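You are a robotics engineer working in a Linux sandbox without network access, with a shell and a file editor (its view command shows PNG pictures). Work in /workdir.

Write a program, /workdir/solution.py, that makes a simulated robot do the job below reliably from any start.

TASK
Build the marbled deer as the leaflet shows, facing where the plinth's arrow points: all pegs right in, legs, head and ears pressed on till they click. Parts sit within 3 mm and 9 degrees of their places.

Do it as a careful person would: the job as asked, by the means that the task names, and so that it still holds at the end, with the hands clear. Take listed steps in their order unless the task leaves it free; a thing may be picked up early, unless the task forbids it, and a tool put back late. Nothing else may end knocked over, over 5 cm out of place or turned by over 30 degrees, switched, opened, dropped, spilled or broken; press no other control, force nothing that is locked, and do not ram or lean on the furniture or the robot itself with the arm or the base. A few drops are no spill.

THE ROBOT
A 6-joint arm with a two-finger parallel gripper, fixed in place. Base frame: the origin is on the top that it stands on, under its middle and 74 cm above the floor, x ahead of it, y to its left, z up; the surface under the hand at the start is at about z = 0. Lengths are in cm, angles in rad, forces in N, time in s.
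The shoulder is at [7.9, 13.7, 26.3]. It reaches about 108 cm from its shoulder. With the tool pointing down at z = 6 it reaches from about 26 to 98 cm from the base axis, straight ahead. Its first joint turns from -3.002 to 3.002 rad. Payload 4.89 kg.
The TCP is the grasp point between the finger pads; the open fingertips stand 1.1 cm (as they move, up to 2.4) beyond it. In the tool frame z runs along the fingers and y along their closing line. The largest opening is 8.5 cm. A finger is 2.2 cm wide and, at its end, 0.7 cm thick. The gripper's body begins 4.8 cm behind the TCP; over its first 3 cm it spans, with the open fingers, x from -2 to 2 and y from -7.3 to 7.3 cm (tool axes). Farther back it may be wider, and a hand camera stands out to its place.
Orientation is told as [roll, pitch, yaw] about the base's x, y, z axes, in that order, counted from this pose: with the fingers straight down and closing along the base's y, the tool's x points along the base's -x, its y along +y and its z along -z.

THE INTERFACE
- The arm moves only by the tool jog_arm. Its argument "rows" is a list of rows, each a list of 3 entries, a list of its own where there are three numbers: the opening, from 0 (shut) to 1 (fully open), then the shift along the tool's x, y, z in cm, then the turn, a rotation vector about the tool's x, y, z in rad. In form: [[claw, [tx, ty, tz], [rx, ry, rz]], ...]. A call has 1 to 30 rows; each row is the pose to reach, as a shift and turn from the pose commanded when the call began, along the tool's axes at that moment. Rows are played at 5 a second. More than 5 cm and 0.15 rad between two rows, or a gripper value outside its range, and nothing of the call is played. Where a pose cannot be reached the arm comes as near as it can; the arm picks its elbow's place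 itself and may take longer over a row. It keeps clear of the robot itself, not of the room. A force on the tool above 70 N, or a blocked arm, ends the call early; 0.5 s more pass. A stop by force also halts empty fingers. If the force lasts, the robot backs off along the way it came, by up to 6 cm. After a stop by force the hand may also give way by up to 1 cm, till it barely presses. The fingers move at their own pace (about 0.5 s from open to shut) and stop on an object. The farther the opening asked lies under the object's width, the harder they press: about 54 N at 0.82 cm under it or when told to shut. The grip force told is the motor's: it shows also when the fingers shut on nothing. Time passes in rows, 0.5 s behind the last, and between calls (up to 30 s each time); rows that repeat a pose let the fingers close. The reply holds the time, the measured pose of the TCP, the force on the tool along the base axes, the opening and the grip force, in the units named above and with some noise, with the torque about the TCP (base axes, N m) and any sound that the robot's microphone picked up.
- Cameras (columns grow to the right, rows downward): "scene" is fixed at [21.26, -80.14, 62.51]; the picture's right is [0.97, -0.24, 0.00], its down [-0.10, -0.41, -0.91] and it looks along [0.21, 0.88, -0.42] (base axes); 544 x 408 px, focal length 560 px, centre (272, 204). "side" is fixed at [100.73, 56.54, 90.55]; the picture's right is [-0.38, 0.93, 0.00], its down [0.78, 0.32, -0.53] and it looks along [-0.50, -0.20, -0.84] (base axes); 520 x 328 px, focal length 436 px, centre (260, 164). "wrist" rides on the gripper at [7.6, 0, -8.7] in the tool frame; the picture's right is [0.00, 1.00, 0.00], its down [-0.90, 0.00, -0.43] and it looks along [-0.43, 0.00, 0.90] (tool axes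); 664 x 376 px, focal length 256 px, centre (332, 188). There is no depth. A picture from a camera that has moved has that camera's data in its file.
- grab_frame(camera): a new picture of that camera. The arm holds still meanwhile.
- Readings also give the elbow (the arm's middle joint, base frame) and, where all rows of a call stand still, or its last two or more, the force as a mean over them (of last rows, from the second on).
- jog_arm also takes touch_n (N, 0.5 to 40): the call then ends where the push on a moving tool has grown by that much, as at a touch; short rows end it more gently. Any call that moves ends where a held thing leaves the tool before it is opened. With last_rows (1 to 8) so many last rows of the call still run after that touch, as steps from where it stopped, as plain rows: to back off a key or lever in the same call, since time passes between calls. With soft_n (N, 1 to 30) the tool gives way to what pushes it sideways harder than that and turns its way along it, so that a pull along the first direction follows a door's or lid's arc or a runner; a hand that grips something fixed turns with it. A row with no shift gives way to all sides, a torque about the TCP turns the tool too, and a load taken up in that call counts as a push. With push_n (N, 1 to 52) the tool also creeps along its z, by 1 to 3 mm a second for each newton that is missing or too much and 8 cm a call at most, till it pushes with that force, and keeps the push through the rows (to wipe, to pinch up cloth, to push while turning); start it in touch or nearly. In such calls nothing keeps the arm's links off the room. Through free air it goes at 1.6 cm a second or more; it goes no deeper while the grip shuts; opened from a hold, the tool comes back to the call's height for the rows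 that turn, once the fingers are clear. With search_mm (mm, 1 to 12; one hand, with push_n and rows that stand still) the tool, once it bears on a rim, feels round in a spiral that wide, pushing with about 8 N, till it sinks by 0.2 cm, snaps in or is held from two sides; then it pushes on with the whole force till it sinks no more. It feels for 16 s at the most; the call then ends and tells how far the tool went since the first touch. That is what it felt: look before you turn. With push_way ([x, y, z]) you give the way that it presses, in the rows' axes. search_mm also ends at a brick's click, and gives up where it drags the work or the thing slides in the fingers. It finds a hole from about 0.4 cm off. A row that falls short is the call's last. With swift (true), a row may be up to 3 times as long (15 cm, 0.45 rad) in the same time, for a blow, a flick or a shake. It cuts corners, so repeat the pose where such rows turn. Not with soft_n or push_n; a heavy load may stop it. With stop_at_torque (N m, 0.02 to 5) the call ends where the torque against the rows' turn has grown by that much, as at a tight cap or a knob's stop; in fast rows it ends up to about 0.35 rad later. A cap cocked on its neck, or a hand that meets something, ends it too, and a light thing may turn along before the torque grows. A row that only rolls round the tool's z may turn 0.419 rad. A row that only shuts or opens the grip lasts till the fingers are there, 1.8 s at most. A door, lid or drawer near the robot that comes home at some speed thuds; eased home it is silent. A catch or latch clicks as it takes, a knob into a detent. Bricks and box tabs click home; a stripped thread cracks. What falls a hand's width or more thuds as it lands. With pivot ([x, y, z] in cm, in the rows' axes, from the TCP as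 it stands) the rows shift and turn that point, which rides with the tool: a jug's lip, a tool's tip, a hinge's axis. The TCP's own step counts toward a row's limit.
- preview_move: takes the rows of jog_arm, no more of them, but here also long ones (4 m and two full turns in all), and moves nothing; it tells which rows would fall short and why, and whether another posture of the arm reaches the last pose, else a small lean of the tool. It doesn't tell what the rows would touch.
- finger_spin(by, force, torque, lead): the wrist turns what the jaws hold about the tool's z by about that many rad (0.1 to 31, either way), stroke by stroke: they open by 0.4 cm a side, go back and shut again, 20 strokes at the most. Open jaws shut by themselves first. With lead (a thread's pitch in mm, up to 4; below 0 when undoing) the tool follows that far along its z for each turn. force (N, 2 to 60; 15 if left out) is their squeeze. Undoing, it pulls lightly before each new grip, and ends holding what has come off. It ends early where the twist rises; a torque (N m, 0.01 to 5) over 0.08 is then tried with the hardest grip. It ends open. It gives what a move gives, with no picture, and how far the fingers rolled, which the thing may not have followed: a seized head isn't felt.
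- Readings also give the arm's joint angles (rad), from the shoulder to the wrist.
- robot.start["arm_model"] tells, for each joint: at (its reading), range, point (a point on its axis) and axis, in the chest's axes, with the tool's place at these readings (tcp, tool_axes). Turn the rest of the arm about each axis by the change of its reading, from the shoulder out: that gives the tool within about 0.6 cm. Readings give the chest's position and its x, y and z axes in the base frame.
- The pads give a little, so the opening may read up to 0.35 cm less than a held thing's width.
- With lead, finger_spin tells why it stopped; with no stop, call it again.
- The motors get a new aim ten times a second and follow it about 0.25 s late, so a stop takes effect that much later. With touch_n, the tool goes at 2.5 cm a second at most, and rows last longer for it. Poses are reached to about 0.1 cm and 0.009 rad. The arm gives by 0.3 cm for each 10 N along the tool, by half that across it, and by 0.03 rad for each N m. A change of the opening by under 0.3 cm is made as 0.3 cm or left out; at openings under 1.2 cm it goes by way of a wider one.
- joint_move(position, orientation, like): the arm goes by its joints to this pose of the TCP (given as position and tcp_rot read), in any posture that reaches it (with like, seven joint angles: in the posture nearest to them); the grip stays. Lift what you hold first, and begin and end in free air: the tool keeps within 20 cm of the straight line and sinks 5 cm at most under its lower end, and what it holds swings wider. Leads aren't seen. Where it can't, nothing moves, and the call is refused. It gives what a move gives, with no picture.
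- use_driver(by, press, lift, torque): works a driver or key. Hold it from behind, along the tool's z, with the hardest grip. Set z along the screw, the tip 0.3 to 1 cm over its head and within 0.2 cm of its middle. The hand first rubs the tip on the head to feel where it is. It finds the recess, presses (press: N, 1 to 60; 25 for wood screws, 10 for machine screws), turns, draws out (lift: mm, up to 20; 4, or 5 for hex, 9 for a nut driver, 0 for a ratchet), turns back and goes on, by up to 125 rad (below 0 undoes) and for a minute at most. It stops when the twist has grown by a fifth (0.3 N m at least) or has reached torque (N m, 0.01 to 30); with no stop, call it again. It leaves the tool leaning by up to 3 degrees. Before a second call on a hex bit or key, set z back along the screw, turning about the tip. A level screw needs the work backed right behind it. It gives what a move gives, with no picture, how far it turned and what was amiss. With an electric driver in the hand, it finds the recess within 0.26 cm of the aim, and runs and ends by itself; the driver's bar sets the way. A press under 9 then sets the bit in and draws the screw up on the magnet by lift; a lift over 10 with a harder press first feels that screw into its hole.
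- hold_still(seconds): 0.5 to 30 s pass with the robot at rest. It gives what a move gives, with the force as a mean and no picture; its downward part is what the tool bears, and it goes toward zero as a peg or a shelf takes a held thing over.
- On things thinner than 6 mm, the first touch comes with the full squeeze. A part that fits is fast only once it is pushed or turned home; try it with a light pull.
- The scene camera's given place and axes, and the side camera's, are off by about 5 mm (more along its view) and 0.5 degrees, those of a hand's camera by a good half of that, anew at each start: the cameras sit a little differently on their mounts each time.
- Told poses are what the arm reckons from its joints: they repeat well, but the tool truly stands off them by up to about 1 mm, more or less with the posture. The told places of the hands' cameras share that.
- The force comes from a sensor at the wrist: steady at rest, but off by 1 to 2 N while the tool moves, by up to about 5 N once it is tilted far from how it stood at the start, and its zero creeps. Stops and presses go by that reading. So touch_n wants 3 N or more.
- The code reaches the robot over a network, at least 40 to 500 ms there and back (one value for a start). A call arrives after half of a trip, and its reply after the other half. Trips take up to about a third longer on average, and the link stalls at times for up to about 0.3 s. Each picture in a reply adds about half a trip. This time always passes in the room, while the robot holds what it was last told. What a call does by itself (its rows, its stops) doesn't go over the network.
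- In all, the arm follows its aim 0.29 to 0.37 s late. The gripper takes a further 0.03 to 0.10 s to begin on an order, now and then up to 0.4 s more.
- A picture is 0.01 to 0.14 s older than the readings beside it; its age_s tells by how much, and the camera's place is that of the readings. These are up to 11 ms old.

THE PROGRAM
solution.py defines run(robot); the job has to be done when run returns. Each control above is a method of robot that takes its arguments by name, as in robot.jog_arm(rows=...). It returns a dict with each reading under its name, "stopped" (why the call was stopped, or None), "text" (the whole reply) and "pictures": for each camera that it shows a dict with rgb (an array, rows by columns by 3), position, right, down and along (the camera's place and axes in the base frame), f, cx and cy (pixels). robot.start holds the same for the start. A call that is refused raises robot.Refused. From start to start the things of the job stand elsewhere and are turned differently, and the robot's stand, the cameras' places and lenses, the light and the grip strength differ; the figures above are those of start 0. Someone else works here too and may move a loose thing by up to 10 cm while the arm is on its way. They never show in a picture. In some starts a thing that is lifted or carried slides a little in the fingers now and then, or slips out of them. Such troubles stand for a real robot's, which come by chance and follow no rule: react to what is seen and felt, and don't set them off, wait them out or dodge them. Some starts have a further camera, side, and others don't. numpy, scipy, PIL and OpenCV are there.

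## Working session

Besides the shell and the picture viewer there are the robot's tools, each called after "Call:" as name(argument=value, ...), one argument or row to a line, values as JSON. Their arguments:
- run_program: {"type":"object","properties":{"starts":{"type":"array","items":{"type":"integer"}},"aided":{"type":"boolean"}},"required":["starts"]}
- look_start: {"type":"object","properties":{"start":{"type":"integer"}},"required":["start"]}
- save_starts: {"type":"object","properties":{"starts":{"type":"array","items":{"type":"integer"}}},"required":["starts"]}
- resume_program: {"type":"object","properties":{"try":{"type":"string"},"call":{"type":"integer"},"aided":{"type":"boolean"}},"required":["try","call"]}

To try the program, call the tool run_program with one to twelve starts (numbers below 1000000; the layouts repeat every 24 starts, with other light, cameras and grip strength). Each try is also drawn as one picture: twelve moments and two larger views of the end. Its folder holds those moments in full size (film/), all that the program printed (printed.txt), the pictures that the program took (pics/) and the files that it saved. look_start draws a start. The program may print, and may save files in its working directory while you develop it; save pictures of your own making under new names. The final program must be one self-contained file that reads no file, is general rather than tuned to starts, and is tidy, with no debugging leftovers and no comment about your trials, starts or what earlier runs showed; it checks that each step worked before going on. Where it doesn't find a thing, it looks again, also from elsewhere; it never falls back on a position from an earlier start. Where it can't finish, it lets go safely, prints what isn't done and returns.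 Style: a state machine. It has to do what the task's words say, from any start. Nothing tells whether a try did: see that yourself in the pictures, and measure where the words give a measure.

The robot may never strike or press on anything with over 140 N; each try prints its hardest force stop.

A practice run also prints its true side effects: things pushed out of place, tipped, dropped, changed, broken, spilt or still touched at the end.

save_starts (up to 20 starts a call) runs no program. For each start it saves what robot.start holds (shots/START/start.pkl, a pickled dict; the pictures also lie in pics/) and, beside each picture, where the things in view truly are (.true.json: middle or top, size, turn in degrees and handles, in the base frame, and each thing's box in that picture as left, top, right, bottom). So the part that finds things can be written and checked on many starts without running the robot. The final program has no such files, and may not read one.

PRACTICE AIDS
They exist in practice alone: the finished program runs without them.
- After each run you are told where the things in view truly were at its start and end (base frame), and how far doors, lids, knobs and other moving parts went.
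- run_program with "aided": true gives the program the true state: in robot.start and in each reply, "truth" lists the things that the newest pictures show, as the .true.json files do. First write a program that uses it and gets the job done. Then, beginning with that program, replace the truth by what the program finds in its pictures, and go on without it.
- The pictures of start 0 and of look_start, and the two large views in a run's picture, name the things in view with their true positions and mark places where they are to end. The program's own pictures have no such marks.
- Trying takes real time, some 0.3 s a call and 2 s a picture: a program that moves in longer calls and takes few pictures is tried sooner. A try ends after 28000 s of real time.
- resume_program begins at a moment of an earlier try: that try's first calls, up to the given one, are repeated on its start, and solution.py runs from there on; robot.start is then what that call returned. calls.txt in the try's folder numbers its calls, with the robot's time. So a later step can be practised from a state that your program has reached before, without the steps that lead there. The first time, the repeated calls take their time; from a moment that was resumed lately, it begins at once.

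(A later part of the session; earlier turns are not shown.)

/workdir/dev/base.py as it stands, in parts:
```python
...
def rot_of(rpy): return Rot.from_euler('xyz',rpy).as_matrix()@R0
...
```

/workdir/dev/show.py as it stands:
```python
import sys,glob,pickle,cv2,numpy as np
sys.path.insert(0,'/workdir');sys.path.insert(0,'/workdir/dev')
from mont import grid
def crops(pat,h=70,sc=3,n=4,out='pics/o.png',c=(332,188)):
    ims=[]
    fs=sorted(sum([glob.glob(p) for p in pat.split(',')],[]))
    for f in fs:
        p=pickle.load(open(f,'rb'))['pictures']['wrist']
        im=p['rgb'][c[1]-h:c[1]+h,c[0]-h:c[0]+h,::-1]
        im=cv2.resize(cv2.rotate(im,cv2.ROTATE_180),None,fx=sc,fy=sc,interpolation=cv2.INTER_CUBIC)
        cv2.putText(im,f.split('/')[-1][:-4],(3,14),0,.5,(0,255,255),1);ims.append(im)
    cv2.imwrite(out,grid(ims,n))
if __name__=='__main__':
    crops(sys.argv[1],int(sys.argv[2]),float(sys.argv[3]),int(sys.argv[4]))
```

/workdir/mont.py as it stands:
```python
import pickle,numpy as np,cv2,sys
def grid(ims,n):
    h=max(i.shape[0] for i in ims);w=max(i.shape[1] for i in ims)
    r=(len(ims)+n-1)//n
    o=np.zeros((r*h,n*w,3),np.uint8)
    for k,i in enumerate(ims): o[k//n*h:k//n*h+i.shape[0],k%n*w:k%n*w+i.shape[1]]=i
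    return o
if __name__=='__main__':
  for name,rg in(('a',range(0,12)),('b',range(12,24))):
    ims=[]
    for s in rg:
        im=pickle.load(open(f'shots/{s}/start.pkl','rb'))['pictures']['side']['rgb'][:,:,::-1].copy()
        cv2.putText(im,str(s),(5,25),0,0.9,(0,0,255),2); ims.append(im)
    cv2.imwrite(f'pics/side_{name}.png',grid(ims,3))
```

View /workdir/pics/o1.png

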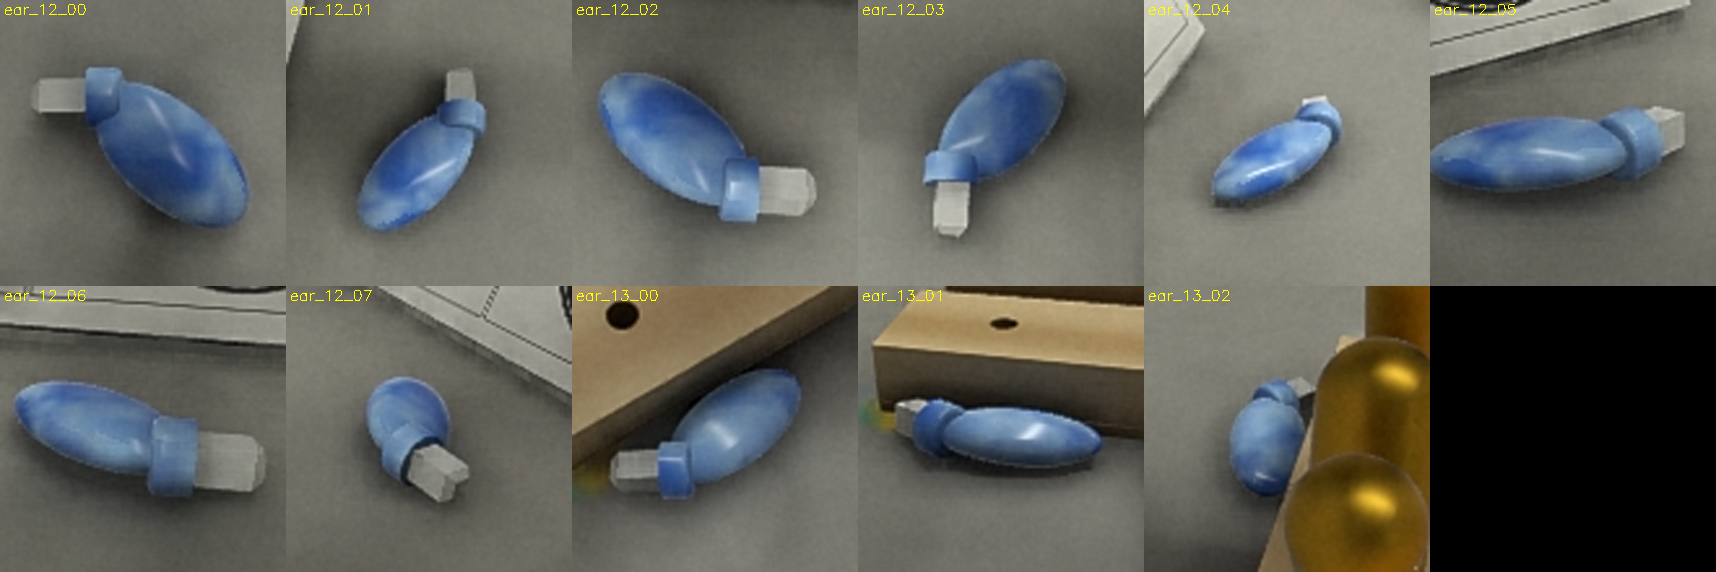

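View /workdir/pics/o2.png

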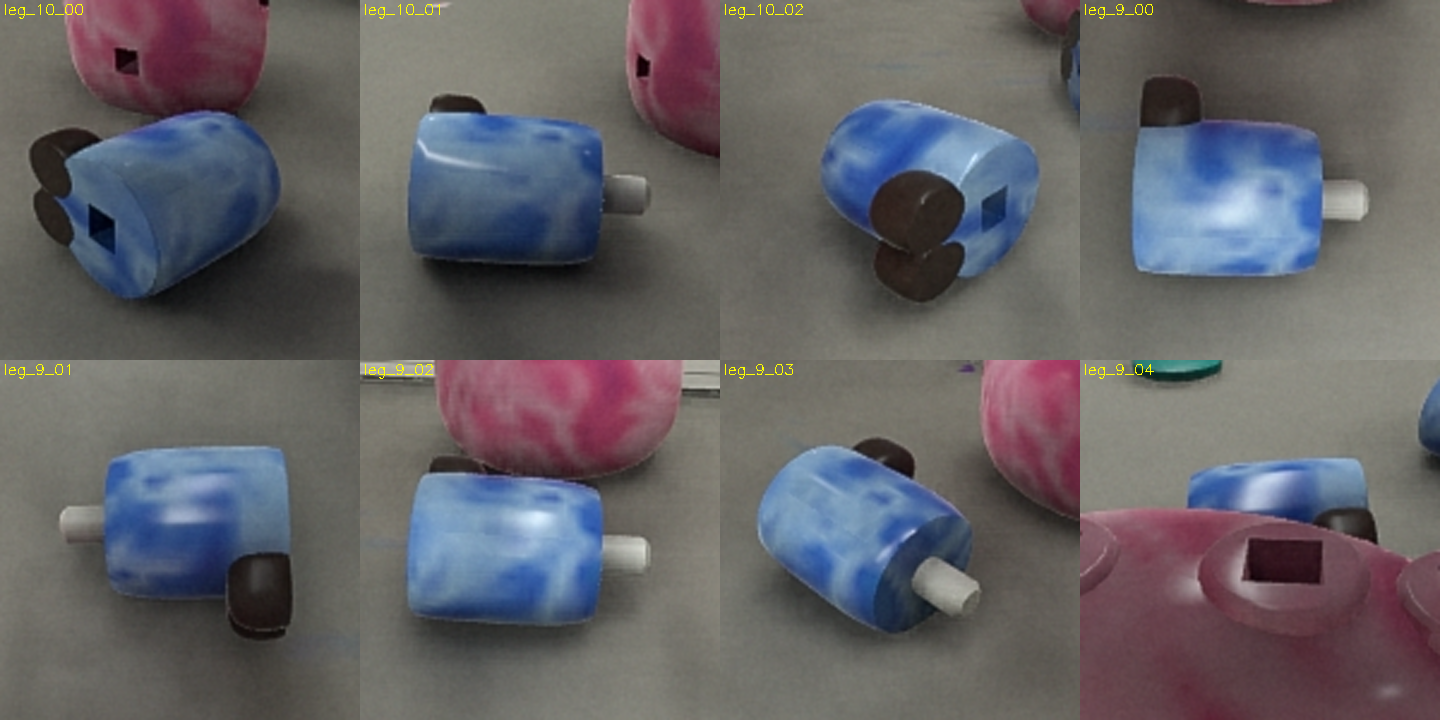

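View /workdir/pics/o3.png

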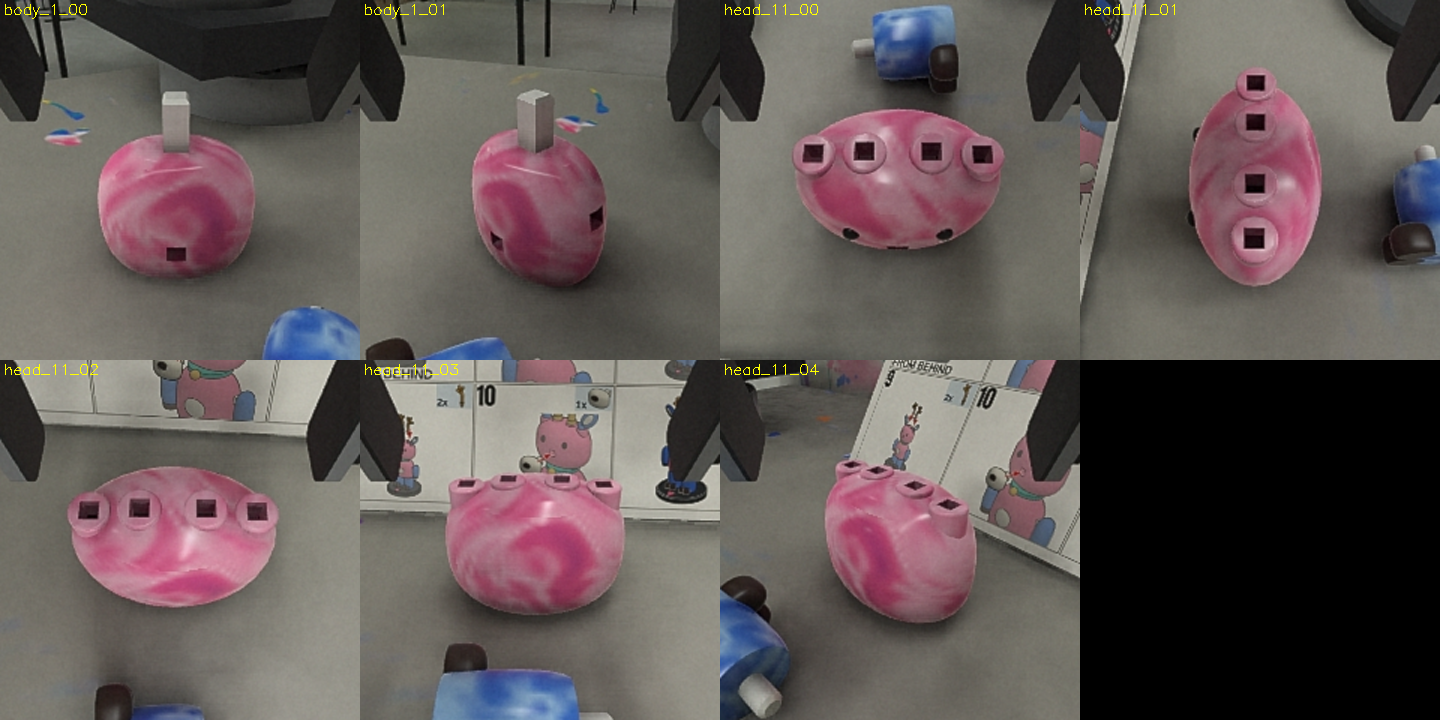

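```bash
cd /workdir; python3 - <<'E'
import sys;sys.path.insert(0,'dev')
from show import *
R='runs/006_start4/'
crops(R+'arm_6_0[0-79].pkl,'+R+'muzzle_*0[0-79].pkl,'+R+'tail_*',62,2.1,6,'pics/o1.png')
crops(R+'plinth_0_0[0-3].pkl,'+R+'plinth_0_0[57].pkl',115,1.6,3,'pics/o2.png')
crops(R+'collar_2_0[0-25-7].pkl,'+R+'antler_3_0[0-1].pkl,'+R+'antler_3_0[4-7].pkl',80,1.7,6,'pics/o3.png')
E
```

```text
(no output)
```

View /workdir/pics/o1.png

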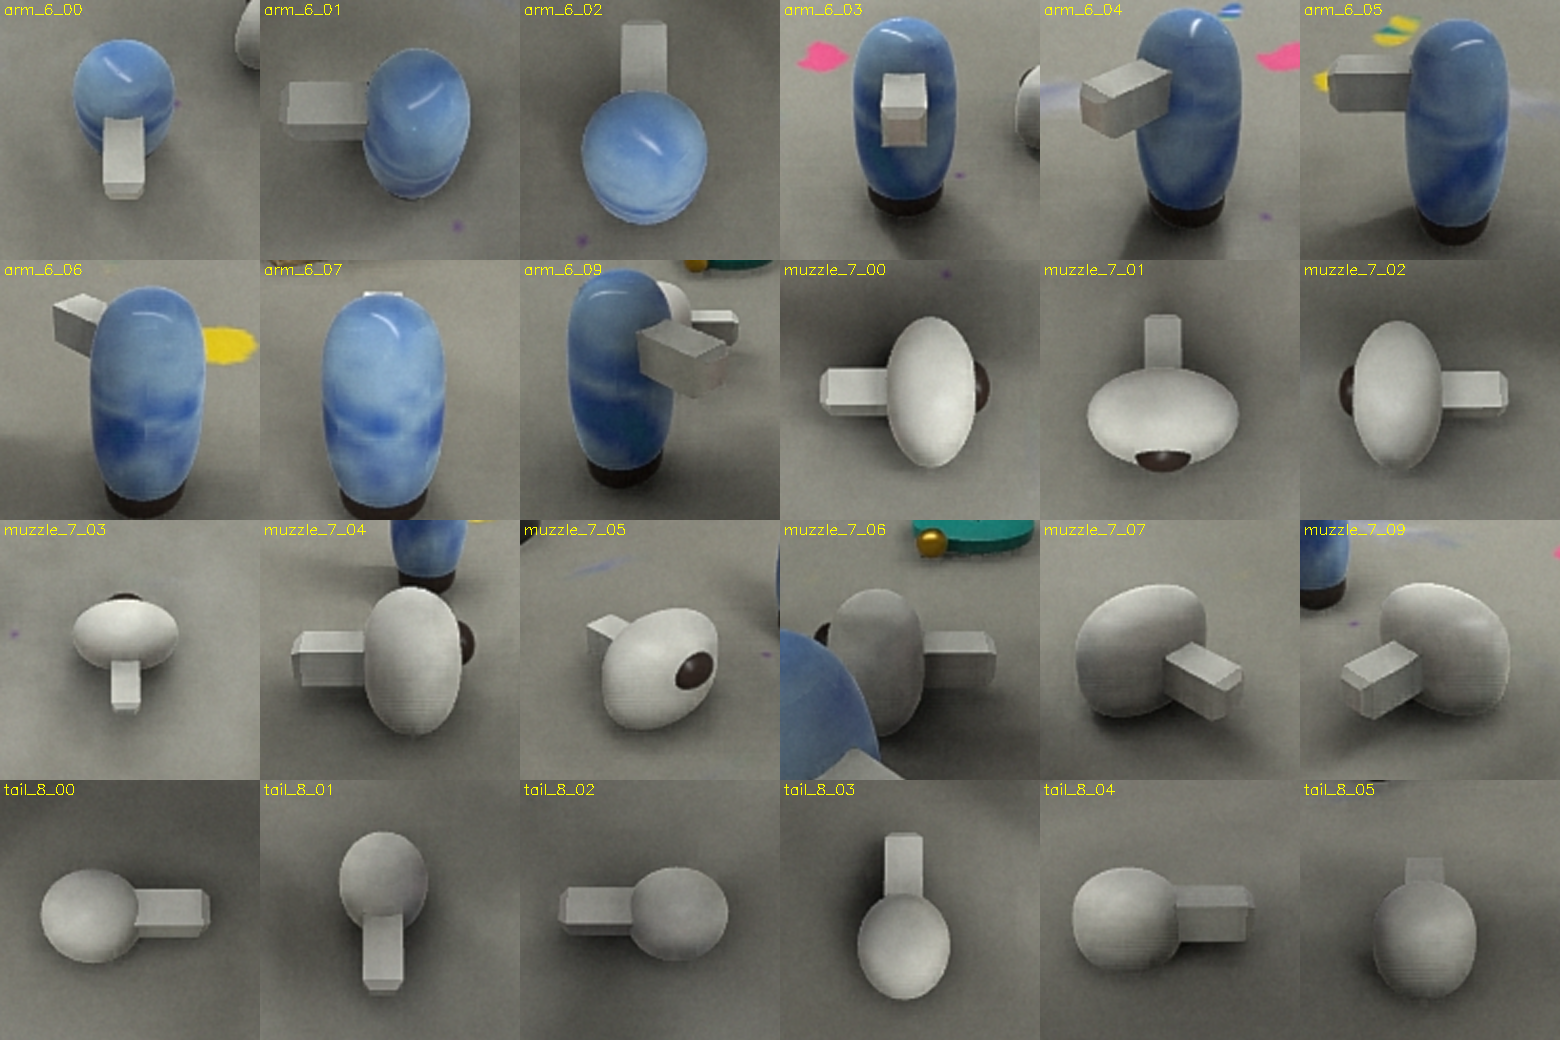

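View /workdir/pics/o2.png

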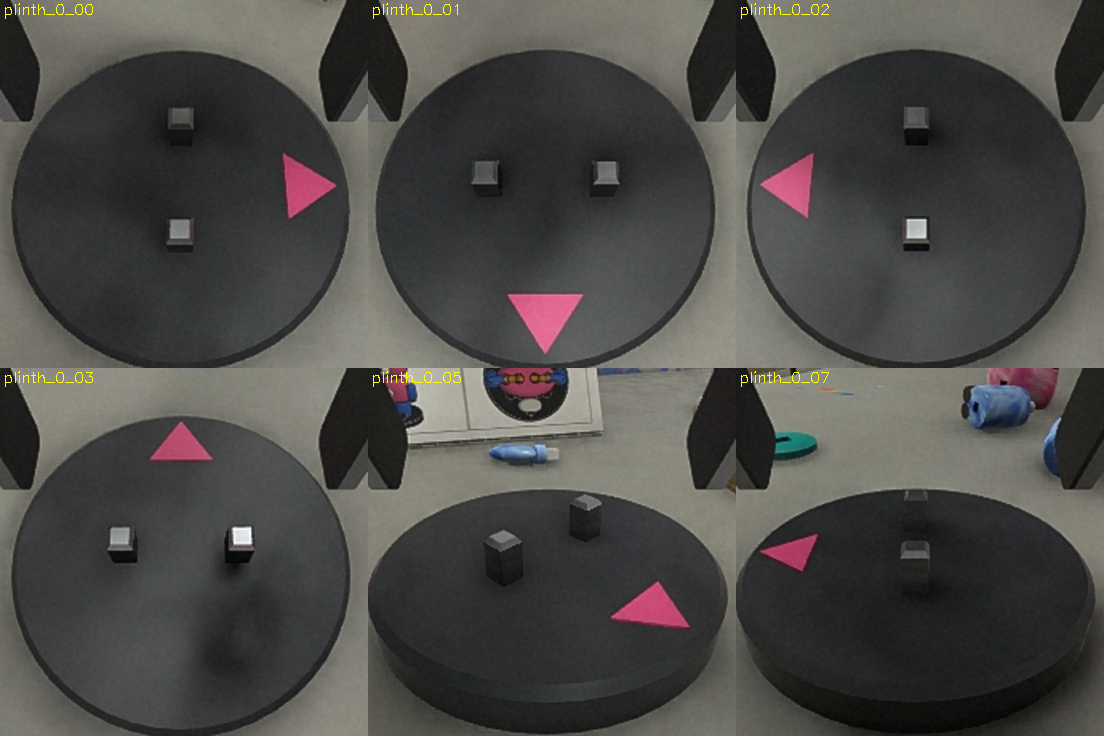

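View /workdir/pics/o3.png

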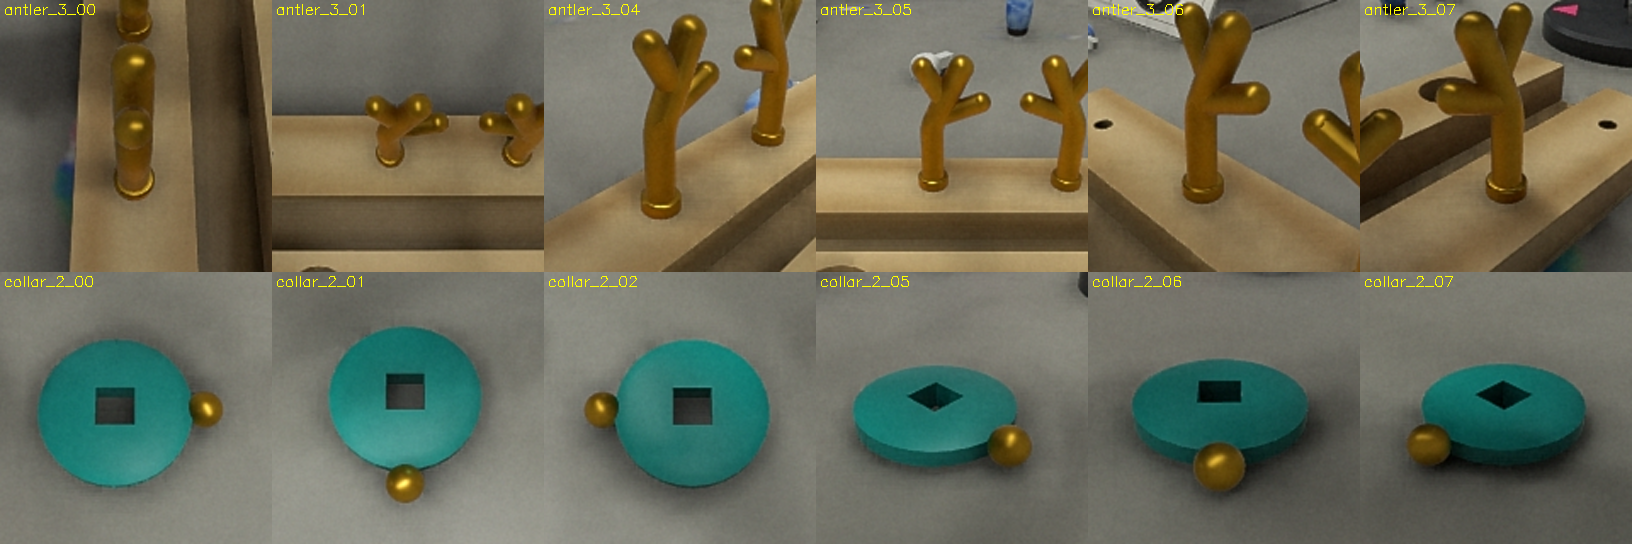

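```bash
cd /workdir
python3 - <<'E'
import sys,glob;sys.path.insert(0,'dev')
from base import *
np.set_printoptions(precision=3,suppress=True,linewidth=150)
def rel(d):
    p=d['pictures']['wrist'];R=rot_of(d['tcp_rot']);Rc=np.array([p['right'],p['down'],p['along']]).T
    return np.r_[R.T@(p['position']-d['position']),Rot.from_matrix(CAMR.T@R.T@Rc).as_rotvec()*57.3,p['f']]
for s in range(6): print(rel(pickle.load(open(f'shots/{s}/start.pkl','rb'))))
A=np.array([rel(pickle.load(open(f,'rb'))) for f in glob.glob('runs/006_start4/*_*.pkl')]);print(A.mean(0),A.std(0))
from mont import grid
ims=[pickle.load(open(f'shots/{s}/start.pkl','rb'))['pictures']['wrist']['rgb'][200:376,130:534,::-1] for s in (1,2,3,5)]
cv2.imwrite('pics/o.png',cv2.resize(grid(ims,2),None,fx=1.8,fy=1.8,interpolation=cv2.INTER_CUBIC))
E
```

```text
[  7.69   -0.01   -8.58    0.     -0.043   0.041 255.5  ]
[  7.593   0.022  -8.575   0.11   -0.013  -0.056 255.5  ]
[  7.63   -0.028  -8.56    0.033  -0.022  -0.03  255.5  ]
[  7.6    -0.04   -8.55    0.013   0.016   0.022 255.5  ]
[  7.67    0.03   -8.54   -0.038  -0.097   0.081 255.5  ]
[  7.57    0.     -8.53   -0.005  -0.07    0.005 255.5  ]Traceback (most recent call last):
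  File "<stdin>", line 8, in <module>
  File "<stdin>", line 5, in rel
KeyError: 'tcp_rot'
```

View /workdir/pics/o.png

```text
The path /workdir/pics/o.png does not exist. Please provide a valid path.
```

```bash
cd /workdir; python3 - <<'E'
import sys,glob;sys.path.insert(0,'dev')
from base import *
from mont import grid
d=pickle.load(open('runs/006_start4/leaf0.pkl','rb'));print(d['text'],{k:v for k,v in d['pictures']['wrist'].items() if k!='rgb'})
ims=[pickle.load(open(f'shots/{s}/start.pkl','rb'))['pictures']['wrist']['rgb'][200:376,130:534,::-1] for s in (1,2,3,5)]
cv2.imwrite('pics/o.png',cv2.resize(grid(ims,2),None,fx=1.8,fy=1.8,interpolation=cv2.INTER_CUBIC))
E
cat runs/006_start4/pics/010_wrist.json runs/006_start4/pics/011_wrist.json
```

```text
taken {'position': array([ 2.  , 61.1 , 19.06]), 'right': array([0.1277, 0.9918, 0.0021]), 'down': array([ 0.8203, -0.1044, -0.5623]), 'along': array([-0.5575,  0.0735, -0.827 ]), 'f': 255.5, 'cx': 332.0, 'cy': 188.0, 'age_s': 0.043}
{"position": [-5.0, 41.82, 26.79], "right": [0.1272, 0.9919, 0.0018], "down": [0.8205, -0.1042, -0.5622], "along": [-0.5574, 0.073, -0.827], "f": 255.5, "cx": 332.0, "cy": 188.0, "age_s": 0.047}cat: runs/006_start4/pics/010_wrist.json: No such file or directory
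```

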